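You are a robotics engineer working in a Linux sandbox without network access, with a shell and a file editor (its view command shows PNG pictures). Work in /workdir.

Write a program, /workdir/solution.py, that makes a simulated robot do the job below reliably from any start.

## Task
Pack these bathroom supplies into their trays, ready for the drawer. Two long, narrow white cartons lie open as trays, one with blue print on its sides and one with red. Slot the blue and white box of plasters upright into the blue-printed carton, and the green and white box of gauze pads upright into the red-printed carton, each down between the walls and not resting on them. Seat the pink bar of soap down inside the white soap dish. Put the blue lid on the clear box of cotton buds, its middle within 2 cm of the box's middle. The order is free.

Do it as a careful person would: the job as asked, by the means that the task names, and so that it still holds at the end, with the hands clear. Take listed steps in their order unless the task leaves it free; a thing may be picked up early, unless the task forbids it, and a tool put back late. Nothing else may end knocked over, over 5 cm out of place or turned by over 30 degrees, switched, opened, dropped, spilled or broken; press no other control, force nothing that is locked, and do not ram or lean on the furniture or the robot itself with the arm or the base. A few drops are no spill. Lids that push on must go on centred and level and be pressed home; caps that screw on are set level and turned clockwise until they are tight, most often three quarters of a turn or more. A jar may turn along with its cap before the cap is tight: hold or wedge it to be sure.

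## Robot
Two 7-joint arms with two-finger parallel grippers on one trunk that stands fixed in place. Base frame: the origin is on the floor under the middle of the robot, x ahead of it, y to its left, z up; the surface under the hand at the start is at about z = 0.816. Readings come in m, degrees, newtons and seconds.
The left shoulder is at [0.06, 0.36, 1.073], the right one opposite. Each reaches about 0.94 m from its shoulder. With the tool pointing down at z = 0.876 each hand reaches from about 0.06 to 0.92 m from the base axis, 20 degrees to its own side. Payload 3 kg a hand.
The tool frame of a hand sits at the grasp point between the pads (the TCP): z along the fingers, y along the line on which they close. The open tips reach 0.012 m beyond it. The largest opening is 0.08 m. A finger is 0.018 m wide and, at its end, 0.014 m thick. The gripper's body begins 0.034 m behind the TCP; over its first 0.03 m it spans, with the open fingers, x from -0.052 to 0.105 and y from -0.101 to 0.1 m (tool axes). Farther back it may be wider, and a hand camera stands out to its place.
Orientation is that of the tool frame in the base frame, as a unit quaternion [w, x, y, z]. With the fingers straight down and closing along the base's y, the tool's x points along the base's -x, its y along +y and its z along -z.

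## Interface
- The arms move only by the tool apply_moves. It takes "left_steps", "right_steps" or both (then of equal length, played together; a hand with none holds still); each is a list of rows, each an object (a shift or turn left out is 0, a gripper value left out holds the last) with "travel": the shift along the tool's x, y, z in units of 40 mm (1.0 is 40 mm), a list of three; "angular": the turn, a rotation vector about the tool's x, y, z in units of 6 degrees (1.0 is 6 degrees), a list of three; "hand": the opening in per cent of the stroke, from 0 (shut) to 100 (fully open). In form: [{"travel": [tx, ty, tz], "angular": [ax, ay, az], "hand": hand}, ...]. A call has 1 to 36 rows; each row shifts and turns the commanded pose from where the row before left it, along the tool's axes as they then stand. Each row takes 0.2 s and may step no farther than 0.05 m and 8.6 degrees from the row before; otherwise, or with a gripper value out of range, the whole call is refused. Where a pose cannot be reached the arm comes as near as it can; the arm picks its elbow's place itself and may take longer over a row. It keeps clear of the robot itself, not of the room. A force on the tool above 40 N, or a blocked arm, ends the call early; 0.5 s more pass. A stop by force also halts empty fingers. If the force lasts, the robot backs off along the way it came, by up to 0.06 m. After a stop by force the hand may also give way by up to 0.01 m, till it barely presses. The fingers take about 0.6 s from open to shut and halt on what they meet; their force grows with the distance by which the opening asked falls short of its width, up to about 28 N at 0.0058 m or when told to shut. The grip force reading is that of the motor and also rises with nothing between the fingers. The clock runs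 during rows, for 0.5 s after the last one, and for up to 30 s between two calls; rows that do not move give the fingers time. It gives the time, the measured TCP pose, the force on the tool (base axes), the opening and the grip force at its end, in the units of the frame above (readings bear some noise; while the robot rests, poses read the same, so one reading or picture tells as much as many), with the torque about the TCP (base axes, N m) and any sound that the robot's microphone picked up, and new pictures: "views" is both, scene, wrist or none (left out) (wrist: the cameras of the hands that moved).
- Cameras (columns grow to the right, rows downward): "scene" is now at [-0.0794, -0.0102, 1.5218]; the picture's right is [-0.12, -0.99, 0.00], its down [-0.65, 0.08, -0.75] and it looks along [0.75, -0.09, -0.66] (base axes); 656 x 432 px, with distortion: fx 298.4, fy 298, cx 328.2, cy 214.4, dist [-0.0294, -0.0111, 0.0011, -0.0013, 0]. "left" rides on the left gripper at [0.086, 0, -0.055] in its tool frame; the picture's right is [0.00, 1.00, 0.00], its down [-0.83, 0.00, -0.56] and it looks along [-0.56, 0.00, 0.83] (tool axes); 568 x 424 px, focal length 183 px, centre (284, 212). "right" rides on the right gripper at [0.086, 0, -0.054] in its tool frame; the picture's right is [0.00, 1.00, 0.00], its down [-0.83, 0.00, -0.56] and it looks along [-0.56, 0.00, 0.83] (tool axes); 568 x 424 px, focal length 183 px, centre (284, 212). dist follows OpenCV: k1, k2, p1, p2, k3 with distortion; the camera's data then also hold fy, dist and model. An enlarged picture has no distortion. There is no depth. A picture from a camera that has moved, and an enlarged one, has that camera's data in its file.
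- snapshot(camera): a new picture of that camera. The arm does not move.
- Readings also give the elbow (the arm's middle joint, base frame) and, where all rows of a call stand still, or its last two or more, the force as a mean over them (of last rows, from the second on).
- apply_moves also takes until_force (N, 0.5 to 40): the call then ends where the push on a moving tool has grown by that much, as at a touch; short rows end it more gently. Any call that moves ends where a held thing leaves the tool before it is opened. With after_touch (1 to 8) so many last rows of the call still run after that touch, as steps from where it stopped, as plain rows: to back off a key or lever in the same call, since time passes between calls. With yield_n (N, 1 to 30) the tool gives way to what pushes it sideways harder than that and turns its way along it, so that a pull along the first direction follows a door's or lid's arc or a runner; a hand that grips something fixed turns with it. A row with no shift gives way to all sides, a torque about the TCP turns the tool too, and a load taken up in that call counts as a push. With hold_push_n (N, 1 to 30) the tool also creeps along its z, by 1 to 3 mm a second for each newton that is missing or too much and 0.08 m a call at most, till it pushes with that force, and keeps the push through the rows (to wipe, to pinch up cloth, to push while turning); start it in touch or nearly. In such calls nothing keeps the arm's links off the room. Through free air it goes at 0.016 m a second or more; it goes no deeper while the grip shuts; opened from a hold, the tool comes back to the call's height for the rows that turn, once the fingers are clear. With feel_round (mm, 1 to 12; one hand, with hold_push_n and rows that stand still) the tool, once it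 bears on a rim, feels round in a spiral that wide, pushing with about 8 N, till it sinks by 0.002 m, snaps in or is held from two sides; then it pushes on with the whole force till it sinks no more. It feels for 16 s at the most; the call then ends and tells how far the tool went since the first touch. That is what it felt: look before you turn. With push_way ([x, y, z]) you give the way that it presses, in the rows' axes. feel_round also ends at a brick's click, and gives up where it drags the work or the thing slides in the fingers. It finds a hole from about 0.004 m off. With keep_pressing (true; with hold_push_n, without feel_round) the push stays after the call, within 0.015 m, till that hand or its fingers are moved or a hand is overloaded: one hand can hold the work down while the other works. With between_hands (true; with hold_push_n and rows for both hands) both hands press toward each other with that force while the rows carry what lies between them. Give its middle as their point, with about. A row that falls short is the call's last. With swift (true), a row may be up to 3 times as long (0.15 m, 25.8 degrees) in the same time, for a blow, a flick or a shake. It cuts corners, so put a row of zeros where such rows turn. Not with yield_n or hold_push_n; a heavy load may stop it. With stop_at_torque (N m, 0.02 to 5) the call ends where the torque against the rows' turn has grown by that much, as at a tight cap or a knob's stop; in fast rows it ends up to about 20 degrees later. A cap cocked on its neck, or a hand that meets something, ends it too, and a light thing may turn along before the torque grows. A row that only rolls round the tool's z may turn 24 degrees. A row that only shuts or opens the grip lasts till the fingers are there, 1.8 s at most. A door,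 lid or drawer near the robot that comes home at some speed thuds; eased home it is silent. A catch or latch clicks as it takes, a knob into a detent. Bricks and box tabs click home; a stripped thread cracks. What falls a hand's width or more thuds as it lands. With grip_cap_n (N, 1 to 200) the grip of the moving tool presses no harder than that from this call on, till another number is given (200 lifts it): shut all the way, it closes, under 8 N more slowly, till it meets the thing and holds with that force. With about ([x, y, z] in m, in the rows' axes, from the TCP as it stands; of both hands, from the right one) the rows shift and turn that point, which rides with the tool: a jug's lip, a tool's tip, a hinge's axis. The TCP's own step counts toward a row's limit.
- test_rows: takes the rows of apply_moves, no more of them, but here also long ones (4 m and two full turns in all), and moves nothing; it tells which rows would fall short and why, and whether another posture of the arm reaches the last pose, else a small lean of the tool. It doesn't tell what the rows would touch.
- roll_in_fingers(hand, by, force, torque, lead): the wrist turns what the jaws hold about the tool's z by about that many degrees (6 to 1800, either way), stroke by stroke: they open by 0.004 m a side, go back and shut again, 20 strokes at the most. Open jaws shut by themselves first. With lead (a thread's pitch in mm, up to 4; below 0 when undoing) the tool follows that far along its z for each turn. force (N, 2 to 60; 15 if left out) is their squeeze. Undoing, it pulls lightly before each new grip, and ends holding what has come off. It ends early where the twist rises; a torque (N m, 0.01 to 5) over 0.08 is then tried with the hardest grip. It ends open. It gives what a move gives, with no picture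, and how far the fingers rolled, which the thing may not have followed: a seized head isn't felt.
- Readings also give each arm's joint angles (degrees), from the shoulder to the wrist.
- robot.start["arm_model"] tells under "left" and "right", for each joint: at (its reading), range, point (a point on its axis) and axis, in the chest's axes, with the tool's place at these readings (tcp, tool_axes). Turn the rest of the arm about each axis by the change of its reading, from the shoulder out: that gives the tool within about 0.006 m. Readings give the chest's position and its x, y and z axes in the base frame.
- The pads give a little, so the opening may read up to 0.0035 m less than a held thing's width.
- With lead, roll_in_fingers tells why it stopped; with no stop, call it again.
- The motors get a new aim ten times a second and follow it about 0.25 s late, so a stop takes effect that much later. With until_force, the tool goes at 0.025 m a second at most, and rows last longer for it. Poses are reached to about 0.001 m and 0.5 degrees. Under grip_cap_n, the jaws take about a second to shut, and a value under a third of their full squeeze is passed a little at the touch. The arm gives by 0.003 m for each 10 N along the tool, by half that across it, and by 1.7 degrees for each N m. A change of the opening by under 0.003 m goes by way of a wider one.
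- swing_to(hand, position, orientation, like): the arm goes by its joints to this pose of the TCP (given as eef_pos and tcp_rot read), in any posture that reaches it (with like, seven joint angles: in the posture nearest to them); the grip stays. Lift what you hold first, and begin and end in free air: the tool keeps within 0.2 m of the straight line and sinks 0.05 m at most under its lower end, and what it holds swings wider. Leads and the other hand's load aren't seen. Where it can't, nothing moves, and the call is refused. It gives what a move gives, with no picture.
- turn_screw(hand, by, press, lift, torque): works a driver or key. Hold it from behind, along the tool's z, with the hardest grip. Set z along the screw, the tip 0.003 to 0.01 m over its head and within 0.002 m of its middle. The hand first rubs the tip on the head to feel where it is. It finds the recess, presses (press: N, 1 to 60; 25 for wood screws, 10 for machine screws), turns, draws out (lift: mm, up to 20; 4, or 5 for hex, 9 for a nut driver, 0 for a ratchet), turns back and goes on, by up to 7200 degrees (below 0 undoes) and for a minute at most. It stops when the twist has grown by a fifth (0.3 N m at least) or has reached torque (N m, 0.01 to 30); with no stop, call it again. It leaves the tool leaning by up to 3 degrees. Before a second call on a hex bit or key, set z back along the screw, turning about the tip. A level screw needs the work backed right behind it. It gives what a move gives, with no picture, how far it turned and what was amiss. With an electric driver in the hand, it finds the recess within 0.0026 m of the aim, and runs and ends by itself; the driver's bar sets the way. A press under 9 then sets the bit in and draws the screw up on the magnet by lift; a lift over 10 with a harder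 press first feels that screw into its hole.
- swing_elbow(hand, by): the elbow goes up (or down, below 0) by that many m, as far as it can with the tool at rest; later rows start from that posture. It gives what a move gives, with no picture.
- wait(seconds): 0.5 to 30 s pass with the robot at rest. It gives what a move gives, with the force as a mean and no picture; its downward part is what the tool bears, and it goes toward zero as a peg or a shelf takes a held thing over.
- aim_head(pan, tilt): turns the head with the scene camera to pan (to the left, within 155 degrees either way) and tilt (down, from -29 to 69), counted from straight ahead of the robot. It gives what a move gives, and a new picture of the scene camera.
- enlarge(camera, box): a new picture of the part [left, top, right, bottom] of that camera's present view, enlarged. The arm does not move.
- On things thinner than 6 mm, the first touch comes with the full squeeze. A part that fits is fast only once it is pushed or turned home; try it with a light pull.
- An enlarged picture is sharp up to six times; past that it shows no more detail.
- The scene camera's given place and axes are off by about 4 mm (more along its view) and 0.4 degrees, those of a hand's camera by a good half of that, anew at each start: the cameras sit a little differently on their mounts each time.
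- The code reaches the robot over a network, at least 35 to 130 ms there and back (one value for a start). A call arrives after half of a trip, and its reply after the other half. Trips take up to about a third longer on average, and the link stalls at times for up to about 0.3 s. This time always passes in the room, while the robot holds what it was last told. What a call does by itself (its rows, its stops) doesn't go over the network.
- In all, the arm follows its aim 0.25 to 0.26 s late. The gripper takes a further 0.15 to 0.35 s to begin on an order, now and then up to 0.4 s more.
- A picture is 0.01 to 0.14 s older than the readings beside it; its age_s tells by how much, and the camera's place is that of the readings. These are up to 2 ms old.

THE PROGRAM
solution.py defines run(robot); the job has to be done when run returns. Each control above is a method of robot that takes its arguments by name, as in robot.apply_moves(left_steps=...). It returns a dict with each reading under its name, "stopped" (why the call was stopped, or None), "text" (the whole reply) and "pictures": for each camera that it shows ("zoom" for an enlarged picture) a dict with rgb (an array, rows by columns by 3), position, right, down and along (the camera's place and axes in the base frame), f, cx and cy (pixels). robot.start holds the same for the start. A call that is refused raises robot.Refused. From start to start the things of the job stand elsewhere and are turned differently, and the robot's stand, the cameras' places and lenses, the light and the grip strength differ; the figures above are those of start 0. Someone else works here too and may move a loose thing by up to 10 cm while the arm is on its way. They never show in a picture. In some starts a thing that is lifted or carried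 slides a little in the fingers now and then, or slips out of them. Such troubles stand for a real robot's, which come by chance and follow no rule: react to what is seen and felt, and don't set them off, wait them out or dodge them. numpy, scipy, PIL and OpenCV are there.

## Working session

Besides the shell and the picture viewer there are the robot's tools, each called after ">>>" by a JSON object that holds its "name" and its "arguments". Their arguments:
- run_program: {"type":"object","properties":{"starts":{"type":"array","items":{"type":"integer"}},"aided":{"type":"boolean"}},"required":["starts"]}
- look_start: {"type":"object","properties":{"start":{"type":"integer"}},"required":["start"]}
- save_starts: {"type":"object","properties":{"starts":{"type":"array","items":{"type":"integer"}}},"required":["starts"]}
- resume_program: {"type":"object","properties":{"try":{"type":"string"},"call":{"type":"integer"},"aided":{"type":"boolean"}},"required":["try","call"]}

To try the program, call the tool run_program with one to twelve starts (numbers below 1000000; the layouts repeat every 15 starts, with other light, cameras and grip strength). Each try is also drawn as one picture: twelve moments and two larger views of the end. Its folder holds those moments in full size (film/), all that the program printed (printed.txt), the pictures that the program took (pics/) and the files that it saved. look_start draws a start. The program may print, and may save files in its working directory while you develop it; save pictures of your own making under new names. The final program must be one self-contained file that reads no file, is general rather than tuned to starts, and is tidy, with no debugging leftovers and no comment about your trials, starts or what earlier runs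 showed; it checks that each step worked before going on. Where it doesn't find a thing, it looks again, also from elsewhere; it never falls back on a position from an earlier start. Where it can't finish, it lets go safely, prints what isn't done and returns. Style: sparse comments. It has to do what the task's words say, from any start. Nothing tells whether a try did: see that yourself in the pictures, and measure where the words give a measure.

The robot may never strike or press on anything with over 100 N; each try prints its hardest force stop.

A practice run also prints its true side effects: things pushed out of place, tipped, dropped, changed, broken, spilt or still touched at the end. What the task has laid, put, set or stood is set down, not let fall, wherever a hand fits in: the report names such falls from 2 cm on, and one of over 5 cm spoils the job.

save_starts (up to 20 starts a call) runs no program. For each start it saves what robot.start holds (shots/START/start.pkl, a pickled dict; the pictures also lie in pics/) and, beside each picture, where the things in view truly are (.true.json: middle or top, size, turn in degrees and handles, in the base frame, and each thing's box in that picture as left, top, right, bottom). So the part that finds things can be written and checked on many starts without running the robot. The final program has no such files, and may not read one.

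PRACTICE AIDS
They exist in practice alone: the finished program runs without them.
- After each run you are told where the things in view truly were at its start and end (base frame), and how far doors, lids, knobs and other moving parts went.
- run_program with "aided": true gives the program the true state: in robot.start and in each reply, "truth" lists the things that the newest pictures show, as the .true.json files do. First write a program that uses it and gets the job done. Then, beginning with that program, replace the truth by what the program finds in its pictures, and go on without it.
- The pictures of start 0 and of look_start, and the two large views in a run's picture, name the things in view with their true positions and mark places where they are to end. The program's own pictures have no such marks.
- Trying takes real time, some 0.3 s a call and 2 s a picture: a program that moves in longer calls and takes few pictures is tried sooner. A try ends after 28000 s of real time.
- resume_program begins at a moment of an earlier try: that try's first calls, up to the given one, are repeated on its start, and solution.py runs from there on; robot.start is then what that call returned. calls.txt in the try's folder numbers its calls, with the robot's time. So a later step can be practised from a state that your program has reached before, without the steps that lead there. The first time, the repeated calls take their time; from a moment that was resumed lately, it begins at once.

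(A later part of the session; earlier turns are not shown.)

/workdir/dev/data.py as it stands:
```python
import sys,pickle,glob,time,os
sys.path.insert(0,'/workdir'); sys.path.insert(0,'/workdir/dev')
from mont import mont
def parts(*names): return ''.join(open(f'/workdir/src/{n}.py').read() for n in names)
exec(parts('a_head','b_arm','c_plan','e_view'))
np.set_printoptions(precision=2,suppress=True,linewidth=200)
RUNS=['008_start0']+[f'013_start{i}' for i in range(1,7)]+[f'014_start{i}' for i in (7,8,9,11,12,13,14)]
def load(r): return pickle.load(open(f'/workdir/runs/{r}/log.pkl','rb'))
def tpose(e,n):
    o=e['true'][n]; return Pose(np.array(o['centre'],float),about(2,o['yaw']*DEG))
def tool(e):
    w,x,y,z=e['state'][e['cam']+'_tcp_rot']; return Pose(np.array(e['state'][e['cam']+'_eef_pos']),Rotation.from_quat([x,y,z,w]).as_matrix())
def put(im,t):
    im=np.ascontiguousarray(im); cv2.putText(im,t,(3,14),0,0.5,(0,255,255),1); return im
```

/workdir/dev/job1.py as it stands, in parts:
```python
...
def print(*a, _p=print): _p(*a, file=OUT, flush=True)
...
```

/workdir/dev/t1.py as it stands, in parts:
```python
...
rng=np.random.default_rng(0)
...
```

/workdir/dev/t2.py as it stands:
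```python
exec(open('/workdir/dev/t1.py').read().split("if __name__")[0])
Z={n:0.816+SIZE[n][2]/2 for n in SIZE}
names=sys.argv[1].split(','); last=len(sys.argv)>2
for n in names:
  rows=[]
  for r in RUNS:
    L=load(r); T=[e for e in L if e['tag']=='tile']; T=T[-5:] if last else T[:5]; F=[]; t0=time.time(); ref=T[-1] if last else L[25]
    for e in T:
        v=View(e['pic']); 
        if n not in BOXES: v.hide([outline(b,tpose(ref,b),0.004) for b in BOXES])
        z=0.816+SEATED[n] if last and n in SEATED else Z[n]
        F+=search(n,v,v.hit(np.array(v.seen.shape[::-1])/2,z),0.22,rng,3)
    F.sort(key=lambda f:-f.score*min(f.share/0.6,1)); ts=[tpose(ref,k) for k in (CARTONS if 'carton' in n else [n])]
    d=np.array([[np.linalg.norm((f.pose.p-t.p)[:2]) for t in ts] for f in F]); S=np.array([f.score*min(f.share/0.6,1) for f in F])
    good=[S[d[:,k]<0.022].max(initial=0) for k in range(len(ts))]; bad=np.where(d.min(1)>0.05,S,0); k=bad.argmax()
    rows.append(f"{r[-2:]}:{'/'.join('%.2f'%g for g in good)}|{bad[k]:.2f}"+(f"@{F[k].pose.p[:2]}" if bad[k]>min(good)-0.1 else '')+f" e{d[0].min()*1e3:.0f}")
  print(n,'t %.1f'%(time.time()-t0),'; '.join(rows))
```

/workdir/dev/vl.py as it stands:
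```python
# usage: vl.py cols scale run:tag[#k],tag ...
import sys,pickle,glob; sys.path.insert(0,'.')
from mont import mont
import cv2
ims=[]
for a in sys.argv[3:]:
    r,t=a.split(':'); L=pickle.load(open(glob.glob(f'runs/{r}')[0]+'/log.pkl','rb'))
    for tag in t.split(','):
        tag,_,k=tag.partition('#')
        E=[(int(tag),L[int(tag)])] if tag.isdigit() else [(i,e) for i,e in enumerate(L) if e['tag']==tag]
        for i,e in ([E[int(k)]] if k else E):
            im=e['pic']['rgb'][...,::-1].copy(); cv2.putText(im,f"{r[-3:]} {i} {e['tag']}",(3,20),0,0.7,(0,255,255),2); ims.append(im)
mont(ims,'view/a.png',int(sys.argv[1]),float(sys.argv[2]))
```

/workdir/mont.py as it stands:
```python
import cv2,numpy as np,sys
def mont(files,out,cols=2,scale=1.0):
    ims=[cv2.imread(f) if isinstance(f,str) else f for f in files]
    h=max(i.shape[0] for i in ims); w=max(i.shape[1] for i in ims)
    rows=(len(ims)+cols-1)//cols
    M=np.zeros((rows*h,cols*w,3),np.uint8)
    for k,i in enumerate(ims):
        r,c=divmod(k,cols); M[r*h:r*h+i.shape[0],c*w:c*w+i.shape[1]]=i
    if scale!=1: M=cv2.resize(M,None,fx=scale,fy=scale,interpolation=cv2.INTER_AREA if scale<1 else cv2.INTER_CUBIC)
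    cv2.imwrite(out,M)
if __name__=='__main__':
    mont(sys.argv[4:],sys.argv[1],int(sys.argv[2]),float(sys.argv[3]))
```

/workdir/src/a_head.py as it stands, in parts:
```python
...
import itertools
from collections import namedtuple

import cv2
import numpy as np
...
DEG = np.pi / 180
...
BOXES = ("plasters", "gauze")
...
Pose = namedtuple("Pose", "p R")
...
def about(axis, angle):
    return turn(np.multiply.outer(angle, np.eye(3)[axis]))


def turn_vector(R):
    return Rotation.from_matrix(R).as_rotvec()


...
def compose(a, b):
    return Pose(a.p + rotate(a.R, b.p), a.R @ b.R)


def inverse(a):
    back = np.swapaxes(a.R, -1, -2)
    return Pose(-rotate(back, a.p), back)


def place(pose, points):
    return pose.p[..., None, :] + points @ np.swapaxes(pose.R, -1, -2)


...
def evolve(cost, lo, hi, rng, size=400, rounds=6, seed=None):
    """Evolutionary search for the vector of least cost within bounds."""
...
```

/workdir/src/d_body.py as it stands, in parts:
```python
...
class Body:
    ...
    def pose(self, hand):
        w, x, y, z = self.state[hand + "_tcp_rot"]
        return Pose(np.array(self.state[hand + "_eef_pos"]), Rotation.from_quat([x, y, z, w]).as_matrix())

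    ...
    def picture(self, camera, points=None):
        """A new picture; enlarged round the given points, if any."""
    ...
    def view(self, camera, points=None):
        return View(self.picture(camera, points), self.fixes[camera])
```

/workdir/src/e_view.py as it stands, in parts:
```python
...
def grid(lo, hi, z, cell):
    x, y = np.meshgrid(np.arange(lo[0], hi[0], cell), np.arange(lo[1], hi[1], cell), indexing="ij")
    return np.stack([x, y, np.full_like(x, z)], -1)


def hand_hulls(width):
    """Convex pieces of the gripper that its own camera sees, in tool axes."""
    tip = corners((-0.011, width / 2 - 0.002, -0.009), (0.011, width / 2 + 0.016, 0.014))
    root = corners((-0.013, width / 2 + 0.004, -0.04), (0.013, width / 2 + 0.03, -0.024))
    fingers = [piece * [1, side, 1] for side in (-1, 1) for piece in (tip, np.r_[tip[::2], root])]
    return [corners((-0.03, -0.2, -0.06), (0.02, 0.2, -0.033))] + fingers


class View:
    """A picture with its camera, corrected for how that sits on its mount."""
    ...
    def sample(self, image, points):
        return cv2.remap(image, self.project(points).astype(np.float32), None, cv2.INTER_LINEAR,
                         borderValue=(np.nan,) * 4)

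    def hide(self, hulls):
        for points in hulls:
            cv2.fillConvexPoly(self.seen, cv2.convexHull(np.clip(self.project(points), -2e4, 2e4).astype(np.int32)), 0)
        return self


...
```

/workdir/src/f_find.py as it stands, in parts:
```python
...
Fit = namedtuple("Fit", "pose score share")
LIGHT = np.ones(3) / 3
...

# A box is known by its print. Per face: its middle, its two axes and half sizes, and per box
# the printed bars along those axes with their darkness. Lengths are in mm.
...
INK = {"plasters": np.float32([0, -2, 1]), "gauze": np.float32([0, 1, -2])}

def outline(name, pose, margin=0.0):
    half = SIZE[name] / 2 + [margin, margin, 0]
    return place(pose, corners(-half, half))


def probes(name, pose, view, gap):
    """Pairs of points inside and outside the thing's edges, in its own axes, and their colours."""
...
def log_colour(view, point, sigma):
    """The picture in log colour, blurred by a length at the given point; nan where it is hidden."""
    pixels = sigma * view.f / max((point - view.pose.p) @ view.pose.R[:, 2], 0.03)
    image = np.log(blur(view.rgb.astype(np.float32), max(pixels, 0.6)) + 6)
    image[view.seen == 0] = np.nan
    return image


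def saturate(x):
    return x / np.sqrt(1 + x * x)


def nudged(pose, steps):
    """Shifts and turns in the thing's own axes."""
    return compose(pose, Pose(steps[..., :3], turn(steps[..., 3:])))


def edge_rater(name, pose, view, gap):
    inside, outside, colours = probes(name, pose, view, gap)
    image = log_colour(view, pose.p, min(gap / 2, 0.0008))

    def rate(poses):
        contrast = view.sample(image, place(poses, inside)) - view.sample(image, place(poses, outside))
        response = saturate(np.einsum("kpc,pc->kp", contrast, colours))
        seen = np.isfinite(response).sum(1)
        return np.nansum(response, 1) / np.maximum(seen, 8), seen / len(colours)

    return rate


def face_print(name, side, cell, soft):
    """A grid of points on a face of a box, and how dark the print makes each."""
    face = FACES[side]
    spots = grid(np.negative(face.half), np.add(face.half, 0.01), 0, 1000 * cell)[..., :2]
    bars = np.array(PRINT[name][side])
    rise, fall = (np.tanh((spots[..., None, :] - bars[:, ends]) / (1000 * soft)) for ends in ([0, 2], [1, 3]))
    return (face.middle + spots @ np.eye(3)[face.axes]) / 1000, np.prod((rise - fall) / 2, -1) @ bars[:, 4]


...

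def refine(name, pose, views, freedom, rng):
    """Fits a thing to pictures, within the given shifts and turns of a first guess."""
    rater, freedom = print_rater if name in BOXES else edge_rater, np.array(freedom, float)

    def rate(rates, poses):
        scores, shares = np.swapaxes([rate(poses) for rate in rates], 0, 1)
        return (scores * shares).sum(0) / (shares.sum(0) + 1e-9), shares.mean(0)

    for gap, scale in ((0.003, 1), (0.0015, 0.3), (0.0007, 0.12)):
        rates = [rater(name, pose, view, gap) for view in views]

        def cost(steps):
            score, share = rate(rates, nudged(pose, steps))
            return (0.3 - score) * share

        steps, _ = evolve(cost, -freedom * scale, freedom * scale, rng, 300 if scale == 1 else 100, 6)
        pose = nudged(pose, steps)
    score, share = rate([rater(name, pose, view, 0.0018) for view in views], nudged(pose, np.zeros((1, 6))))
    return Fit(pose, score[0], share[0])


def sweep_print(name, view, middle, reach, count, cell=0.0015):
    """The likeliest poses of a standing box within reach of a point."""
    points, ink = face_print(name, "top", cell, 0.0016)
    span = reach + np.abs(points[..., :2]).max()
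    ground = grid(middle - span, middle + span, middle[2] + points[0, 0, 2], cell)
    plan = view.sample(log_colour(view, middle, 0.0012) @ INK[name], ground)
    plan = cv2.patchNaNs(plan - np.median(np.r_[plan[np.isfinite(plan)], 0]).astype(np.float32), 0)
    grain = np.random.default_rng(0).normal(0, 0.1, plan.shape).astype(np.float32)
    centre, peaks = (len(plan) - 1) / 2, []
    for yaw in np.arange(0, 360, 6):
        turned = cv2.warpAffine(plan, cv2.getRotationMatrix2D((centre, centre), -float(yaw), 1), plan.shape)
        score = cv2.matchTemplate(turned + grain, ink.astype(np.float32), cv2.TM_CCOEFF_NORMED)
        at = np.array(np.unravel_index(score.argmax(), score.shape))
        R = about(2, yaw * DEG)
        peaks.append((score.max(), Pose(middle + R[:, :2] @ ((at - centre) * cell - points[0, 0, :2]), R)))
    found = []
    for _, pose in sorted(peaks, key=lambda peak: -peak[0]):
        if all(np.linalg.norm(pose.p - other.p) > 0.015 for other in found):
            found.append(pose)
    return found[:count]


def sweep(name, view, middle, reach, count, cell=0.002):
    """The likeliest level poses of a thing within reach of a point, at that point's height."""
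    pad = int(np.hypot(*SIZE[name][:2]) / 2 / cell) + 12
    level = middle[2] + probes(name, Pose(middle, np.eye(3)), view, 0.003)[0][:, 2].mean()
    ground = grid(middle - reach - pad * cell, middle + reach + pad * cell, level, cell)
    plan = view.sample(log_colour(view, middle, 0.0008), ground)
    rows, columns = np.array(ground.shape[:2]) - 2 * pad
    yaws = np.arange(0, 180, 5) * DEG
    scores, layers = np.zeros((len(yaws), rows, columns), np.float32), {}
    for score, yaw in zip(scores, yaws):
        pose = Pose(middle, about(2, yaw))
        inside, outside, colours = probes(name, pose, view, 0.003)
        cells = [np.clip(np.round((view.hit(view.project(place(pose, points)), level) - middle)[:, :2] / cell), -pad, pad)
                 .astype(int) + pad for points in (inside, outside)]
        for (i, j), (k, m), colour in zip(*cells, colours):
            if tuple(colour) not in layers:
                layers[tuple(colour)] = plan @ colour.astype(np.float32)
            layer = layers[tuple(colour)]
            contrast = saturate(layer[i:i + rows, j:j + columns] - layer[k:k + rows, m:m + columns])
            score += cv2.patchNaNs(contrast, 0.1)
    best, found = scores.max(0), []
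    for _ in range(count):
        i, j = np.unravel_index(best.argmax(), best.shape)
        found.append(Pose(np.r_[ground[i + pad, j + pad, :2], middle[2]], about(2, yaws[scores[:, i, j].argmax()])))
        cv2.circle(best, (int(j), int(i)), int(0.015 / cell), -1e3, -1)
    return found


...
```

```bash
cd /workdir && python3 - <<'E'
s=open('src/f_find.py').read()
a=s.index('# A box is known by'); b=s.index('def outline(name')
s=s[:a]+'''# A box is known by patches of its print. A patch lies square to one axis, at a level along it; its area
# and its dark bars are ranges along the other two axes, in mm. `ink` is the mix of log colours it shows in.
Patch = namedtuple("Patch", "axis level area ink weight bars")
BLUE_INK, GREEN_INK = np.array([0, -2, 1.3]), np.array([-0.8, 1.8, -1.6])
SIDE_PRINT = [Patch(0, 35, (-9, 9, -47, 47), -LIGHT, 0.5, [(-10, 8, 29.5, 44, 0.25), (-15, 15, -60, -38, 0.2)]),
              Patch(0, -35, (-9, 9, -47, 47), -LIGHT, 0.5,
                    [(-8, 10, 20.5, 50, 0.22), (-2, 10, 12.5, 20, 0.18), (-7.5, 7.5, -60, -39, 0.7)])]
PRINT = {
    "plasters": [Patch(2, 52.5, (-31, 31, -7.5, 11), BLUE_INK, 2, [(-21, 20.5, -4, 2.3, 0.7), (-16, 15.5, 4.7, 9.2, 0.55)]),
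                 Patch(2, 52.5, (-26, 26, -11.5, -6), BLUE_INK, 1, [(-32, 32, -14, -9.4, 1.4)]), *SIDE_PRINT],
    "gauze": [Patch(2, 52.5, (-31, 31, -7.5, 11), GREEN_INK, 2,
                    [(-27, 1.5, -3.7, 2.2, 0.3), (4.7, 26.5, -3.7, 2.2, 0.3), (-17, 16.7, 4.8, 9.2, 0.33)]),
              Patch(2, 52.5, (-26, 26, -11.5, -6), GREEN_INK, 1, [(-32, 32, -14, -9.4, 1.4)]), *SIDE_PRINT]}


'''+s[b:]
a=s.index('def face_print'); b=s.index('def refine(')
s=s[:a]+'''def printed(patch, cell, soft):
    """A grid of points on a patch, and how dark the print makes each."""
    area, bars = np.array(patch.area) / 1000, np.array(patch.bars)
    spots = grid(area[::2], area[1::2] + 1e-5, 0, cell)[..., :2]
    rise, fall = (np.tanh((spots[..., None, :] - bars[:, ends] / 1000) / soft) for ends in ([0, 2], [1, 3]))
    return np.insert(spots, patch.axis, patch.level / 1000, -1), np.prod((rise - fall) / 2, -1) @ bars[:, 4]


def print_rater(name, pose, view, gap):
    """Rates poses of a box by how well the print on its visible faces agrees with the picture."""
    eye, soft, patches = compose(inverse(pose), view.pose).p, 0.0005 + gap / 3, []
    image = log_colour(view, pose.p, 0.8 * soft)
    for patch in PRINT[name]:
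        points, ink = printed(patch, np.sqrt(np.prod(np.diff(patch.area)[::2]) / 300) / 1000, 1.3 * soft)
        sight = eye - points.mean((0, 1))
        facing = np.sign(patch.level) * sight[patch.axis] / np.linalg.norm(sight)
        if facing > 0.3:
            patches.append((points.reshape(-1, 3), ink.ravel(), image @ np.float32(patch.ink), facing * patch.weight))

    def rate(poses):
        score, seen, whole = np.full((3, len(poses.p)), 1e-9)
        for points, ink, layer, weight in patches:
            dark = view.sample(layer, place(poses, points))
            valid = np.isfinite(dark)
            count = np.maximum(valid.sum(1), 1)
            a, b = (valid * (x - (x.sum(1) / count)[:, None]) for x in (np.where(valid, dark, 0), valid * ink))
            agreement = np.sum(a * b, 1) / np.sqrt(np.sum(a * a + 0.1 * b * b, 1) * np.sum(b * b, 1) + 1e-6)
            score, seen, whole = score + weight * agreement * count / len(ink), seen + weight * count / len(ink), whole + weight
        return score / seen, seen / whole

    return rate


'''+s[b:]
s=s.replace('''    points, ink = face_print(name, "top", cell, 0.0016)
    span = reach + np.abs(points[..., :2]).max()
    ground = grid(middle - span, middle + span, middle[2] + points[0, 0, 2], cell)
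    plan = view.sample(log_colour(view, middle, 0.0012) @ INK[name], ground)''','''    patch = PRINT[name][0]
    points, ink = printed(patch, cell, 0.0014)
    span = (round((reach + np.abs(points[..., :2]).max()) / cell) + 0.01) * cell
    ground = grid(middle - span, middle + span, middle[2] + points[0, 0, 2], cell)
    plan = view.sample(log_colour(view, middle, 0.001) @ np.float32(patch.ink), ground)''').replace('normal(0, 0.1, plan.shape)','normal(0, 0.06, plan.shape)')
open('src/f_find.py','w').write(s)
E
timeout 570 python3 dev/t1.py above,hover,after,final plasters,gauze; timeout 400 python3 dev/t2.py plasters,gauze
```

```text
('above', 'plasters') mean [-0.27 -0.04 -0.19] sd [0.49 0.49 0.22] max [1.13 0.79 0.46] score 0.85..0.87 share 1.00 rival 0.64 t 0.4
('above', 'gauze') mean [ -0.32  -1.05 -12.68] sd [ 0.55  3.57 46.25] max [  1.23  13.83 179.44] score 0.48..0.86 share 1.00 rival 0.71 t 0.4
('hover', 'gauze') mean [-0.3  -0.19  0.28] sd [0.66 0.57 0.25] max [1.19 1.18 0.7 ] score 0.72..0.83 share 1.00 rival 0.00 t 0.2
('after', 'gauze') mean [0.05 0.05 0.18] sd [0.62 0.72 0.55] max [1.58 1.75 1.38] score 0.48..0.81 share 1.00 rival 0.00 t 0.2
('hover', 'plasters') mean [-0.12 -0.12 -0.29] sd [0.66 0.42 0.25] max [1.29 0.94 0.68] score 0.83..0.86 share 1.00 rival 0.00 t 0.2
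('after', 'plasters') mean [ 0.06  0.15 -0.3 ] sd [0.82 0.58 0.28] max [1.51 1.58 0.78] score 0.62..0.83 share 1.00 rival 0.00 t 0.2
('final', 'plasters') mean [ 3.34 -1.66 -0.12] sd [12.78  5.78  0.44] max [49.39 22.39  1.37] score 0.58..0.87 share 1.00 rival 0.65 t 0.5
('final', 'gauze') mean [  5.24 -10.32   0.14] sd [15.43 16.25 96.04] max [ 33.86  37.23 179.98] score 0.67..0.84 share 1.00 rival 0.68 t 0.4
plasters t 2.9 t0:0.86|0.54 e11; t1:0.87|0.58 e6; t2:0.88|0.68 e6; t3:0.86|0.69 e7; t4:0.88|0.56 e8; t5:0.87|0.67 e4; t6:0.87|0.71 e10; t7:0.84|0.61 e5; t8:0.88|0.56 e9; t9:0.85|0.56 e11; 11:0.87|0.64 e8; 12:0.86|0.63 e8; 13:0.85|0.60 e6; 14:0.87|0.63 e8
gauze t 2.6 t0:0.87|0.56 e11; t1:0.86|0.60 e7; t2:0.87|0.45 e6; t3:0.83|0.47 e7; t4:0.87|0.53 e6; t5:0.87|0.46 e4; t6:0.88|0.53 e11; t7:0.00|0.57@[0.49 0.03] e110; t8:0.87|0.51 e7; t9:0.85|0.46 e8; 11:0.84|0.54 e8; 12:0.86|0.45 e8; 13:0.87|0.51 e6; 14:0.88|0.66 e7
```

```bash
cd /workdir && python3 - <<'E'
s=open('src/f_find.py').read()
a=s.index('def sweep_print'); b=s.index('def sweep(')
s=s[:a]+'''def sweep_print(name, view, middle, reach, count, cell=0.0015):
    """The likeliest poses of a standing box within reach of a point."""
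    patches = [patch for patch in PRINT[name] if patch.axis == 2]
    prints = [printed(patch, cell, 0.0014) for patch in patches]
    pad, inner = 24, round(reach / cell)
    span = (inner + pad + 0.01) * cell
    ground = grid(middle - span, middle + span, middle[2] + patches[0].level / 1000, cell)
    plan = view.sample(log_colour(view, middle, 0.001) @ np.float32(patches[0].ink), ground)
    plan = cv2.patchNaNs(plan - np.float32(np.median(np.r_[plan[np.isfinite(plan)], 0])), 0)
    grain, peaks = np.random.default_rng(0).normal(0, 0.06, plan.shape).astype(np.float32), []
    for yaw in np.arange(0, 360, 6.0):
        turned = cv2.warpAffine(plan, cv2.getRotationMatrix2D((inner + pad,) * 2, -yaw, 1), plan.shape) + grain
        score, R = 0, about(2, yaw * DEG)
        for points, ink in prints:
            i, j = pad + np.round(points[0, 0, :2] / cell).astype(int)
            match = cv2.matchTemplate(turned[i:, j:], ink.astype(np.float32), cv2.TM_CCOEFF_NORMED)
            score = score + match[:2 * inner + 1, :2 * inner + 1]
        at = np.array(np.unravel_index(score.argmax(), score.shape))
        peaks.append((score.max(), Pose(middle + R[:, :2] @ (at - inner) * cell, R)))
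    found = []
    for _, pose in sorted(peaks, key=lambda peak: -peak[0]):
        if all(np.linalg.norm(pose.p - other.p) > 0.015 for other in found):
            found.append(pose)
    return found[:count]


'''+s[b:]
open('src/f_find.py','w').write(s)
E
timeout 570 python3 dev/t1.py above,final plasters,gauze; timeout 400 python3 dev/t2.py plasters,gauze;  timeout 400 python3 dev/t2.py plasters,gauze last
```

```text
('above', 'plasters') mean [-0.28 -0.05 -0.15] sd [0.49 0.49 0.19] max [1.16 0.79 0.41] score 0.85..0.87 share 1.00 rival 0.64 t 0.4
('above', 'gauze') mean [-0.28 -0.12  0.15] sd [0.57 0.47 0.16] max [1.19 0.92 0.38] score 0.82..0.86 share 1.00 rival 0.71 t 0.4
('final', 'plasters') mean [-0.17  0.07 -0.2 ] sd [0.56 0.73 0.17] max [1.12 1.76 0.53] score 0.66..0.87 share 1.00 rival 0.65 t 0.4
('final', 'gauze') mean [ 7.01 -7.79  0.14] sd [16.12 19.88 96.07] max [ 33.79  37.23 179.96] score 0.66..0.84 share 1.00 rival 0.68 t 0.4
plasters t 2.8 t0:0.86|0.52 e11; t1:0.87|0.50 e6; t2:0.88|0.53 e6; t3:0.86|0.51 e7; t4:0.88|0.53 e8; t5:0.87|0.54 e4; t6:0.87|0.51 e10; t7:0.84|0.61 e6; t8:0.88|0.54 e9; t9:0.85|0.52 e11; 11:0.87|0.51 e8; 12:0.86|0.56 e8; 13:0.85|0.56 e6; 14:0.87|0.52 e8
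gauze t 3.0 t0:0.87|0.56 e11; t1:0.86|0.59 e7; t2:0.87|0.63 e6; t3:0.83|0.63 e7; t4:0.87|0.55 e7; t5:0.87|0.57 e4; t6:0.88|0.56 e11; t7:0.87|0.61 e5; t8:0.87|0.58 e7; t9:0.85|0.56 e8; 11:0.84|0.58 e8; 12:0.86|0.53 e8; 13:0.87|0.65 e6; 14:0.88|0.58 e7
plasters t 2.9 t0:0.85|0.53 e11; t1:0.85|0.55 e9; t2:0.78|0.61 e7; t3:0.80|0.62 e8; t4:0.72|0.53 e9; t5:0.86|0.55 e4; t6:0.82|0.54 e11; t7:0.84|0.63 e5; t8:0.87|0.54 e8; t9:0.83|0.54 e11; 11:0.85|0.51 e10; 12:0.87|0.55 e9; 13:0.79|0.59 e5; 14:0.88|0.48 e8
gauze t 2.7 t0:0.85|0.56 e12; t1:0.85|0.58 e10; t2:0.72|0.62@[ 0.16 -0.04] e8; t3:0.55|0.64@[ 0.14 -0.03] e436; t4:0.58|0.56@[0.19 0.03] e6; t5:0.83|0.58 e5; t6:0.64|0.57@[ 0.19 -0.  ] e17; t7:0.83|0.74@[0.2  0.01] e6; t8:0.81|0.57 e4; t9:0.84|0.56 e9; 11:0.82|0.58 e11; 12:0.84|0.53 e9; 13:0.80|0.65 e6; 14:0.86|0.57 e6
```

```bash
cd /workdir && cat > dev/t9.py <<'E'
exec(open('/workdir/dev/t1.py').read().split("if __name__")[0])
# in-hand fit from a perturbed guess
R={}
for r in RUNS:
    L=load(r); base={}
    for i,e in enumerate(L):
        kind,_,n=e['tag'].partition(' ')
        if n not in sys.argv[1].split(',') or kind not in('gripped','lifted','carried','touch'): continue
        T=tool(e); t=tpose(e,n)
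        if kind=='gripped': base[n]=compose(inverse(T),t)
        t=Pose(t.p,T.R@base[n].R)
        v=View(e['pic'],e['fix']); v.hide([place(T,h) for h in hand_hulls(e['state'][e['cam']+'_grip_width'])])
        for amp in (0,1):
            d=amp*np.array([0.007,0,0.007,0,12*DEG,0])*rng.uniform(-1,1,6)
            f=refine(n,nudged(t,d),[v],[0.012,0.001,0.012,1*DEG,18*DEG,2*DEG],rng); m=compose(inverse(t),f.pose)
            R.setdefault((n,kind,amp),[]).append(np.r_[m.p*1e3,turn_vector(m.R)/DEG,f.score,f.share])
for k,a in sorted(R.items()):
    a=np.array(a); print(k,'mean',a[:,:6].mean(0).round(1),'sd',a[:,:6].std(0).round(1),'max',np.abs(a[:,:6]).max(0).round(1),'score %.2f..%.2f share %.2f'%(a[:,6].min(),a[:,6].max(),a[:,7].min()))
E
timeout 570 python3 dev/t9.py plasters,gauze,lid,soap
```

```text
('gauze', 'carried', 0) mean [ 0.9 -0.1 -4.8  0.7  1.7 -0.2] sd [2.8 0.8 4.5 0.4 8.9 1.1] max [ 5.6  1.4 12.4  1.4 18.1  2.5] score 0.44..0.83 share 0.54
('gauze', 'carried', 1) mean [ 0.6 -0.1 -6.2  0.4 -3.3 -0.1] sd [ 3.1  0.7  6.4  0.6 14.2  1.3] max [ 6.1  1.4 16.9  1.4 32.   2.9] score 0.42..0.90 share 0.64
('gauze', 'gripped', 0) mean [-0.  -0.  -4.3  0.   1.7  0.7] sd [4.9 0.6 6.1 0.7 5.8 1.3] max [ 8.6  1.2 16.2  1.2 17.9  2.7] score 0.47..0.85 share 0.43
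('gauze', 'gripped', 1) mean [ 0.   0.1 -3.   0.3  3.2  0.4] sd [5.7 0.6 5.9 0.7 7.7 1. ] max [13.9  1.2 10.9  1.4 20.1  2.2] score 0.37..0.81 share 0.20
('gauze', 'lifted', 0) mean [ 0.7 -0.1 -4.9  0.2  0.3  1. ] sd [4.3 0.6 5.8 0.7 4.1 1. ] max [ 9.1  1.2 15.4  1.1  9.   2.5] score 0.39..0.88 share 0.52
('gauze', 'lifted', 1) mean [ 1.4 -0.2 -7.3  0.2  1.6  0.6] sd [5.1 0.6 6.  0.7 7.  0.9] max [10.6  1.3 19.4  1.4 20.5  2.5] score 0.15..0.89 share 0.48
('gauze', 'touch', 0) mean [-2.4 -0.6 -5.5  0.2  5.2  0.3] sd [9.6 0.4 4.  0.6 7.3 1.1] max [15.9  1.3 13.1  1.4 20.6  1.7] score 0.46..0.78 share 0.45
('gauze', 'touch', 1) mean [-2.  -0.2 -3.   0.1  2.   0.2] sd [ 8.7  0.6  5.7  0.7 15.1  1.2] max [13.2  1.1 11.9  1.4 33.3  2.2] score 0.42..0.88 share 0.45
('lid', 'carried', 0) mean [-0.3 -0.3 -0.6 -0.1  0.1  0.1] sd [0.8 0.5 0.5 0.3 0.3 0.3] max [2.  1.4 1.2 0.8 1.  0.7] score 0.68..0.81 share 0.70
('lid', 'carried', 1) mean [-0.3 -0.2 -0.6 -0.3  0.1 -0. ] sd [0.8 0.5 0.5 0.4 0.4 0.2] max [1.9 1.2 1.3 1.  1.3 0.4] score 0.68..0.81 share 0.72
('lid', 'gripped', 0) mean [-0.5 -0.2 -0.5 -0.2 -0.   0. ] sd [1.  0.6 0.5 0.3 0.1 0.1] max [1.7 1.2 1.2 0.8 0.4 0.3] score 0.76..0.79 share 0.70
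('lid', 'gripped', 1) mean [-0.5 -0.2 -0.4 -0.  -0.   0. ] sd [1.  0.6 0.5 0.4 0.2 0.2] max [1.9 1.2 1.3 0.6 0.4 0.3] score 0.76..0.79 share 0.70
('lid', 'lifted', 0) mean [-0.5 -0.  -0.6 -0.1 -0.1 -0. ] sd [1.1 0.6 0.5 0.4 0.1 0.2] max [2.2 1.4 1.7 1.  0.3 0.7] score 0.75..0.79 share 0.70
('lid', 'lifted', 1) mean [-0.5 -0.1 -0.6 -0.1 -0.1 -0. ] sd [1.2 0.5 0.5 0.4 0.1 0.3] max [2.3 1.3 1.7 1.  0.2 0.7] score 0.75..0.79 share 0.72
('lid', 'touch', 0) mean [-0.3 -0.2 -0.5 -0.   0.1 -0.1] sd [0.8 0.6 0.5 0.4 0.3 0.3] max [1.8 1.4 1.1 0.8 1.1 0.7] score 0.66..0.81 share 0.72
('lid', 'touch', 1) mean [-0.3 -0.2 -0.5 -0.2  0.1 -0.1] sd [0.9 0.5 0.5 0.3 0.3 0.3] max [1.9 1.3 1.2 0.6 1.1 1. ] score 0.66..0.81 share 0.72
('plasters', 'carried', 0) mean [ 0.5  0.1 -4.1  0.1  2.8 -0.5] sd [2.6 0.5 6.3 0.6 6.7 1.6] max [ 7.9  1.3 15.4  1.3 15.   2.6] score 0.45..0.83 share 0.69
('plasters', 'carried', 1) mean [ 0.5  0.2 -6.7  0.1 -0.5 -0.1] sd [ 4.   0.5  7.6  0.8 14.   1.7] max [ 8.9  1.  19.3  1.1 26.6  2.6] score 0.46..0.91 share 0.71
('plasters', 'gripped', 0) mean [-0.4  0.  -4.  -0.1  0.6  0. ] sd [3.7 0.3 2.5 0.4 2.8 1.3] max [6.2 0.5 9.5 0.8 7.5 2.1] score 0.31..0.80 share 0.59
('plasters', 'gripped', 1) mean [-0.8  0.2 -4.2  0.   1.  -0.1] sd [4.4 0.5 3.7 0.8 2.9 1.2] max [ 6.5  1.1 10.9  1.3  7.1  2. ] score 0.50..0.80 share 0.54
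('plasters', 'lifted', 0) mean [-0.   0.1 -3.1 -0.1 -0.3 -0.4] sd [3.8 0.6 4.3 0.7 3.5 1.2] max [8.2 1.4 9.9 1.4 7.7 2. ] score 0.51..0.86 share 0.43
('plasters', 'lifted', 1) mean [-1.2  0.  -3.7 -0.2  0.1 -0.2] sd [4.3 0.7 3.5 0.4 4.  1.3] max [ 9.8  1.  12.1  1.   8.8  2. ] score 0.42..0.86 share 0.54
('plasters', 'touch', 0) mean [ 0.1  0.2 -4.   0.1  2.3 -1. ] sd [8.4 0.6 6.3 0.7 6.6 1.3] max [12.8  1.2 11.9  1.  14.2  2.8] score 0.36..0.89 share 0.45
('plasters', 'touch', 1) mean [ 2.   0.2 -4.5 -0.1  3.9 -0.7] sd [ 9.5  0.7  6.8  0.8 13.8  1.3] max [14.3  1.2 13.7  1.3 24.2  2.6] score 0.48..0.90 share 0.47
('soap', 'carried', 0) mean [ 2.3 -0.1 -3.4  0.2 -1.8 -0.4] sd [3.2 0.8 0.9 0.7 4.5 0.9] max [8.6 1.4 4.5 1.1 8.3 1.8] score 0.56..0.74 share 0.44
('soap', 'carried', 1) mean [ 2.3  0.1 -3.4 -0.5 -1.8 -0.3] sd [3.1 0.7 1.2 0.5 4.7 0.8] max [7.6 1.4 5.1 1.3 7.6 1.9] score 0.56..0.75 share 0.45
('soap', 'gripped', 0) mean [ 2.6 -0.2 -3.2 -0.5 -2.6 -0.4] sd [3.4 0.6 1.1 0.7 3.8 1.2] max [9.1 1.1 5.1 1.4 7.1 2.5] score 0.49..0.72 share 0.44
('soap', 'gripped', 1) mean [ 2.  -0.1 -3.  -0.3 -2.4 -0.2] sd [2.9 0.5 1.1 0.6 3.8 1. ] max [6.6 0.9 4.6 1.1 6.8 2.4] score 0.50..0.72 share 0.44
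('soap', 'lifted', 0) mean [ 1.9 -0.2 -4.4 -0.5  0.9 -0.1] sd [2.8 0.6 3.4 0.6 7.6 1.2] max [ 7.8  1.2 13.9  1.4 21.7  2.4] score 0.46..0.69 share 0.42
('soap', 'lifted', 1) mean [ 2.1 -0.3 -4.5 -0.5  0.4 -0.3] sd [3.1 0.5 3.5 0.7 7.6 1.4] max [10.   0.9 14.1  1.4 20.9  2.9] score 0.47..0.68 share 0.44
('soap', 'touch', 0) mean [ 2.   0.1 -2.9 -0.1 -1.9 -0.3] sd [2.8 0.8 1.2 0.7 4.1 0.8] max [7.  1.4 5.1 1.4 7.3 1.5] score 0.56..0.73 share 0.44
('soap', 'touch', 1) mean [ 2.1 -0.  -3.3 -0.1 -2.1 -0.2] sd [3.1 0.8 1.2 0.5 4.3 1.2] max [8.3 1.4 5.3 1.2 7.7 2.6] score 0.55..0.73 share 0.44
```

```bash
cd /workdir && V=1 timeout 570 python3 dev/t1.py final gauze; python3 dev/vl.py 4 0.6 "013_start2:final gauze" "013_start3:final gauze" "013_start4:final gauze" "013_start6:final gauze" "013_start2:gripped gauze,carried gauze" "013_start3:gripped plasters,carried plasters"
```

```text
('final', 'gauze') mean [ 7.   -7.79  0.14] sd [16.12 19.88 96.05] max [ 33.8   37.23 179.92] score 0.66..0.84 share 1.00 rival 0.68 t 0.4
[[   1.4     0.69    0.2     0.83    1.      0.67    0.41    0.     65.  ]
 [  -0.5     0.74    0.14    0.84    1.      0.55    0.41    1.     65.  ]
 [  23.28   34.57   -0.2     0.66    1.      0.55    0.41    2.     65.  ]
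 [  33.53  -35.26  179.92    0.68    1.      0.55    0.4     3.     65.  ]
 [  33.8   -37.23 -179.46    0.68    1.      0.54    0.4     4.     58.  ]
 [  -0.07    0.54   -0.09    0.83    1.      0.55    0.4     5.     65.  ]
 [ -22.5   -35.92  179.86    0.68    1.      0.55    0.39    6.     65.  ]
 [  -1.17   -0.96    0.12    0.84    1.      0.68    0.4     7.     70.  ]
 [  31.71  -35.52 -179.54    0.67    1.      0.64    0.39    8.     65.  ]
 [  -0.64   -0.91   -0.08    0.84    1.      0.66    0.39    9.     65.  ]
 [   0.63    0.65    0.17    0.84    1.      0.54    0.4    10.     65.  ]
 [  -0.63   -0.66    0.19    0.84    1.      0.65    0.42   11.     74.  ]
 [  -0.29   -0.14    0.31    0.83    1.      0.65    0.34   12.     65.  ]
 [  -0.5     0.33    0.37    0.84    1.      0.56    0.39   13.     65.  ]]
```

View /workdir/view/a.png

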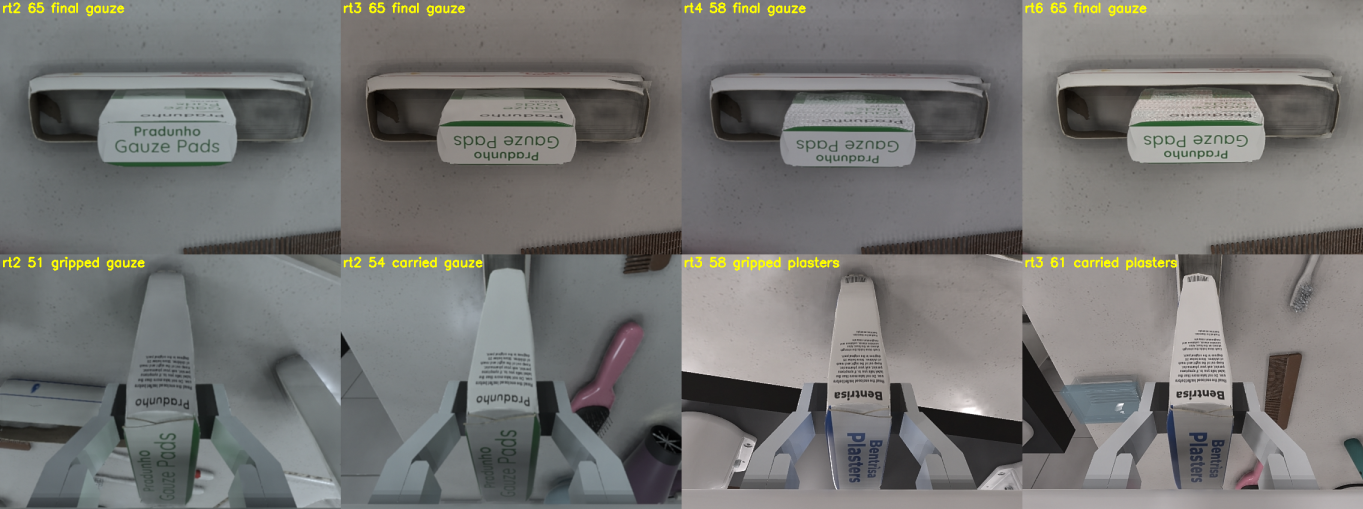

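```bash
cd /workdir && python3 - <<'E'
s=open('src/f_find.py').read()
a=s.index('def edge_rater'); b=s.index('def printed')
s=s[:a]+'''def visible(view, image, pose, points):
    return np.isfinite(view.sample(image, place(pose, points)[None])[0, :, 0])


def edge_rater(name, pose, view, gap):
    """Gives the share of a thing's edges in sight, and a function that rates poses by their contrast."""
    inside, outside, colours = probes(name, pose, view, gap)
    image = log_colour(view, pose.p, min(gap / 2, 0.0008))
    seen = visible(view, image, pose, inside) & visible(view, image, pose, outside)

    def rate(poses):
        contrast = view.sample(image, place(poses, inside)) - view.sample(image, place(poses, outside))
        response = saturate(np.einsum("kpc,pc->kp", contrast[:, seen], colours[seen]))
        return np.nan_to_num(response, nan=0.4).sum(1) / max(seen.sum(), 8)

    return [(seen.mean(), 1, rate)]


'''+s[b:]
a=s.index('def print_rater'); b=s.index('def sweep_print')
s=s[:a]+'''def agreement(view, layer, points, ink, poses):
    dark = view.sample(layer, place(poses, points))
    valid = np.isfinite(dark)
    a = np.where(valid, dark, 0)
    a, b = a - valid * (a.sum(1) / np.maximum(valid.sum(1), 1))[:, None], ink - ink.mean()
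    return a @ b / np.sqrt((np.sum(a * a, 1) + 0.1 * b @ b) * (b @ b) + 1e-6)


def print_rater(name, pose, view, gap):
    """The same for each patch of a box's print that faces the camera."""
    eye, soft, raters = compose(inverse(pose), view.pose).p, 0.0005 + gap / 3, []
    for patch in PRINT[name]:
        points, ink = printed(patch, np.sqrt(np.prod(np.diff(patch.area)[::2]) / 300) / 1000, 1.3 * soft)
        points, ink, middle = points.reshape(-1, 3), ink.ravel(), points.mean((0, 1))
        facing = np.sign(patch.level) * (eye - middle)[patch.axis] / np.linalg.norm(eye - middle)
        if facing > 0.25:
            image = log_colour(view, pose.p + pose.R @ middle, soft * np.sqrt(facing))
            seen = visible(view, image, pose, points)
            if seen.mean() > 0.2:
                rate = partial(agreement, view, image @ np.float32(patch.ink), points[seen], ink[seen])
                raters.append((seen.mean(), facing * patch.weight, rate))
    return raters


def rater(name, pose, views, gap):
    parts = [part for view in views for part in (print_rater if name in BOXES else edge_rater)(name, pose, view, gap)]
    seen, whole = (1e-9 + sum(share ** k * weight for share, weight, _ in parts) for k in (1, 0))
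    return seen / whole * bool(parts), lambda poses: sum(
        (share * weight / seen * rate(poses) for share, weight, rate in parts), np.zeros(len(poses.p)))


def refine(name, pose, views, freedom, rng):
    """Fits a thing to pictures, within the given shifts and turns of a first guess."""
    freedom = np.array(freedom, float)
    for gap, scale in ((0.003, 1), (0.0015, 0.3), (0.0007, 0.12)):
        _, rate = rater(name, pose, views, gap)
        steps, _ = evolve(lambda s: -rate(nudged(pose, s)), -freedom * scale, freedom * scale, rng,
                          300 if scale == 1 else 100, 6)
        pose = nudged(pose, steps)
    share, rate = rater(name, pose, views, 0.0018)
    return Fit(pose, rate(nudged(pose, np.zeros((1, 6))))[0], share)


'''+s[b:]
s=s.replace("np.array([0, -2, 1.3]), np.array([-0.8, 1.8, -1.6])","np.array([-0.5, -1.5, 1.8]), np.array([-1, 2.4, -1.6])")
open('src/f_find.py','w').write(s)
s=open('src/a_head.py').read().replace("from collections import namedtuple\n","from collections import namedtuple\nfrom functools import partial\n"); open('src/a_head.py','w').write(s)
s=open('dev/t9.py').read().replace("hand_hulls(e['state'][e['cam']+'_grip_width'])]","hand_hulls(e['state'][e['cam']+'_grip_width'])[:1 if n in BOXES else 9]]"); open('dev/t9.py','w').write(s)
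E
(timeout 570 python3 dev/t1.py above,hover,after,final plasters,gauze; timeout 400 python3 dev/t2.py plasters,gauze;  timeout 400 python3 dev/t2.py gauze last) > /tmp/o1 2>&1 & timeout 570 python3 dev/t9.py plasters,gauze,lid,soap | grep -v touch; wait; cat /tmp/o1
```

```text
('gauze', 'carried', 0) mean [-0.1  0.  -6.1  0.6  0.2 -0.4] sd [1.9 0.7 3.8 0.4 4.9 1. ] max [ 4.2  1.4 16.4  1.4  8.   2.3] score 0.46..0.74 share 0.81
('gauze', 'carried', 1) mean [ 0.3  0.1 -4.7  0.7 -3.1 -0.2] sd [2.  0.8 6.4 0.4 9.8 1.1] max [ 4.3  1.4 16.5  1.4 25.7  2.3] score 0.46..0.90 share 0.85
('gauze', 'gripped', 0) mean [-1.3  0.1 -5.3  0.2 -0.4 -0.2] sd [3.5 0.6 3.6 0.5 2.8 1. ] max [ 6.5  1.4 12.3  1.2  6.4  2.8] score 0.35..0.80 share 0.78
('gauze', 'gripped', 1) mean [ 0.5  0.1 -5.2  0.2 -1.6  0.2] sd [4.6 0.5 4.8 0.7 7.8 0.9] max [12.4  1.3 19.4  1.4 23.8  2.3] score 0.26..0.85 share 0.77
('gauze', 'lifted', 0) mean [-0.   0.1 -5.3  0.5 -2.   0.3] sd [3.3 0.7 3.9 0.5 4.7 1.1] max [ 7.4  1.5 13.6  1.4 13.9  2.7] score 0.43..0.80 share 0.80
('gauze', 'lifted', 1) mean [ 0.1 -0.2 -7.   0.4 -0.9  0. ] sd [4.3 0.6 4.8 0.6 5.7 1.1] max [ 8.1  1.4 20.   1.3 13.8  2.5] score 0.35..0.78 share 0.82
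('lid', 'carried', 0) mean [-0.3 -0.3 -0.6 -0.1  0.1  0. ] sd [0.7 0.5 0.5 0.4 0.3 0.3] max [1.7 1.2 1.2 0.9 1.  0.6] score 0.68..0.81 share 0.70
('lid', 'carried', 1) mean [-0.3 -0.2 -0.6 -0.2  0.1  0. ] sd [0.8 0.5 0.5 0.3 0.4 0.2] max [2.  1.4 1.3 0.7 1.1 0.6] score 0.68..0.81 share 0.72
('lid', 'gripped', 0) mean [-0.5 -0.3 -0.4  0.  -0.   0. ] sd [0.9 0.6 0.5 0.2 0.2 0.2] max [1.6 1.4 1.2 0.5 0.4 0.4] score 0.76..0.78 share 0.70
('lid', 'gripped', 1) mean [-0.5 -0.3 -0.5  0.  -0.  -0. ] sd [0.9 0.6 0.5 0.5 0.2 0.3] max [1.7 1.3 1.3 1.  0.4 0.9] score 0.76..0.78 share 0.70
('lid', 'lifted', 0) mean [-0.5 -0.1 -0.6 -0.  -0.1  0. ] sd [1.1 0.5 0.5 0.4 0.2 0.2] max [2.  1.3 1.6 0.8 0.4 0.5] score 0.76..0.79 share 0.70
('lid', 'lifted', 1) mean [-0.5 -0.1 -0.6 -0.1 -0.1 -0. ] sd [1.2 0.5 0.5 0.3 0.1 0.2] max [2.2 1.3 1.7 0.8 0.3 0.4] score 0.76..0.79 share 0.70
('plasters', 'carried', 0) mean [-0.3  0.3 -5.   0.4  1.6 -0.8] sd [1.4 0.5 3.5 0.5 5.1 1. ] max [ 2.4  1.2 11.8  1.4  9.   2.4] score 0.41..0.78 share 0.86
('plasters', 'carried', 1) mean [ 0.3  0.2 -4.2  0.1  1.3 -0.4] sd [1.5 0.5 4.7 0.8 9.  1.4] max [ 3.2  1.1 11.7  1.6 20.7  2.6] score 0.41..0.92 share 0.89
('plasters', 'gripped', 0) mean [-0.6  0.2 -4.1  0.2  0.1 -0.3] sd [3.5 0.3 2.6 0.6 3.  0.7] max [ 7.2  0.8 11.9  1.   8.5  1.5] score 0.46..0.83 share 0.79
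('plasters', 'gripped', 1) mean [-0.   0.1 -4.9  0.1  1.8 -0.1] sd [4.9 0.5 4.1 0.6 7.2 0.8] max [13.5  1.  16.6  1.4 25.   1.4] score 0.48..0.83 share 0.76
('plasters', 'lifted', 0) mean [ 0.2  0.1 -3.6  0.2  0.2 -0.3] sd [2.7 0.5 2.6 0.5 2.7 0.4] max [ 5.9  0.9 10.1  1.   5.8  1. ] score 0.52..0.82 share 0.81
('plasters', 'lifted', 1) mean [ 0.2 -0.  -3.7  0.1  0.1 -0.3] sd [2.9 0.5 2.7 0.5 3.3 0.6] max [ 6.   0.9 10.8  1.1  8.4  1.3] score 0.52..0.82 share 0.83
('soap', 'carried', 0) mean [ 2.2  0.  -3.4 -0.3 -1.7 -0.3] sd [3.1 0.8 1.2 0.5 4.3 1.1] max [8.3 1.5 5.1 1.4 7.9 2.8] score 0.56..0.75 share 0.45
('soap', 'carried', 1) mean [ 2.   0.  -3.2 -0.4 -1.5 -0.3] sd [2.9 0.8 0.9 0.8 4.5 1.1] max [8.2 1.5 5.2 1.4 7.9 2.9] score 0.55..0.75 share 0.44
('soap', 'gripped', 0) mean [ 2.2 -0.2 -3.2 -0.7 -2.2 -0.5] sd [2.8 0.5 0.7 0.6 3.6 1.2] max [5.9 0.9 4.4 1.4 6.1 2.1] score 0.48..0.72 share 0.44
('soap', 'gripped', 1) mean [ 1.4 -0.2 -2.8 -0.5 -1.1 -0.3] sd [2.8 0.6 1.1 0.7 4.  1.3] max [5.6 1.1 4.1 1.4 5.7 2.7] score 0.42..0.73 share 0.42
('soap', 'lifted', 0) mean [ 1.3 -0.2 -4.  -0.7  1.1 -0.3] sd [2.1 0.5 3.3 0.6 7.4 1.3] max [ 3.6  1.  13.8  1.4 21.4  2.4] score 0.46..0.69 share 0.41
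('soap', 'lifted', 1) mean [ 1.5 -0.2 -4.  -0.5  1.1 -0.3] sd [2.3 0.6 3.3 0.8 7.4 1. ] max [ 5.4  1.3 13.6  1.3 20.8  1.8] score 0.47..0.70 share 0.44
('above', 'plasters') mean [-0.4  -0.05 -0.22] sd [0.48 0.48 0.21] max [1.19 0.77 0.51] score 0.84..0.88 share 1.00 rival 0.60 t 0.4
('above', 'gauze') mean [-0.04 -0.12  0.12] sd [0.61 0.46 0.2 ] max [1.11 0.91 0.43] score 0.76..0.86 share 1.00 rival 0.70 t 0.4
('hover', 'gauze') mean [-0.15 -0.2   0.25] sd [0.59 0.57 0.18] max [1.14 1.15 0.56] score 0.72..0.84 share 1.00 rival 0.00 t 0.2
('after', 'gauze') mean [0.12 0.03 0.24] sd [0.57 0.66 0.37] max [1.64 1.57 0.78] score 0.53..0.80 share 1.00 rival 0.00 t 0.2
('hover', 'plasters') mean [-0.21 -0.11 -0.36] sd [0.58 0.42 0.26] max [1.18 0.93 0.75] score 0.82..0.87 share 1.00 rival 0.00 t 0.2
('after', 'plasters') mean [-0.04  0.15 -0.35] sd [0.83 0.55 0.32] max [1.59 1.48 1.02] score 0.65..0.84 share 1.00 rival 0.00 t 0.2
('final', 'plasters') mean [-0.3   0.08 -0.27] sd [0.58 0.71 0.21] max [1.26 1.68 0.64] score 0.71..0.88 share 1.00 rival 0.55 t 0.4
('final', 'gauze') mean [ 0.2  -1.28  0.06] sd [0.61 3.02 0.21] max [1.66 8.82 0.45] score 0.44..0.85 share 1.00 rival 0.46 t 0.4
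plasters t 2.7 t0:0.85|0.47 e11; t1:0.87|0.48 e6; t2:0.87|0.47 e6; t3:0.85|0.44 e7; t4:0.88|0.45 e8; t5:0.87|0.42 e4; t6:0.87|0.45 e10; t7:0.79|0.40 e5; t8:0.87|0.44 e9; t9:0.83|0.33 e11; 11:0.85|0.41 e8; 12:0.85|0.37 e8; 13:0.82|0.44 e6; 14:0.85|0.36 e8
gauze t 2.6 t0:0.85|0.64 e11; t1:0.84|0.60 e7; t2:0.86|0.49 e6; t3:0.77|0.51 e7; t4:0.83|0.56 e7; t5:0.83|0.43 e4; t6:0.86|0.41 e11; t7:0.83|0.52 e5; t8:0.84|0.44 e8; t9:0.81|0.39 e8; 11:0.80|0.41 e8; 12:0.83|0.58 e8; 13:0.85|0.52 e6; 14:0.86|0.40 e7
gauze t 2.7 t0:0.82|0.40 e12; t1:0.81|0.50 e10; t2:0.63|0.49 e8; t3:0.62|0.52 e7; t4:0.60|0.41 e6; t5:0.78|0.44 e5; t6:0.65|0.44 e17; t7:0.79|0.51 e6; t8:0.79|0.43 e4; t9:0.79|0.42 e9; 11:0.74|0.56 e11; 12:0.80|0.43 e9; 13:0.78|0.52 e6; 14:0.82|0.46 e6
```

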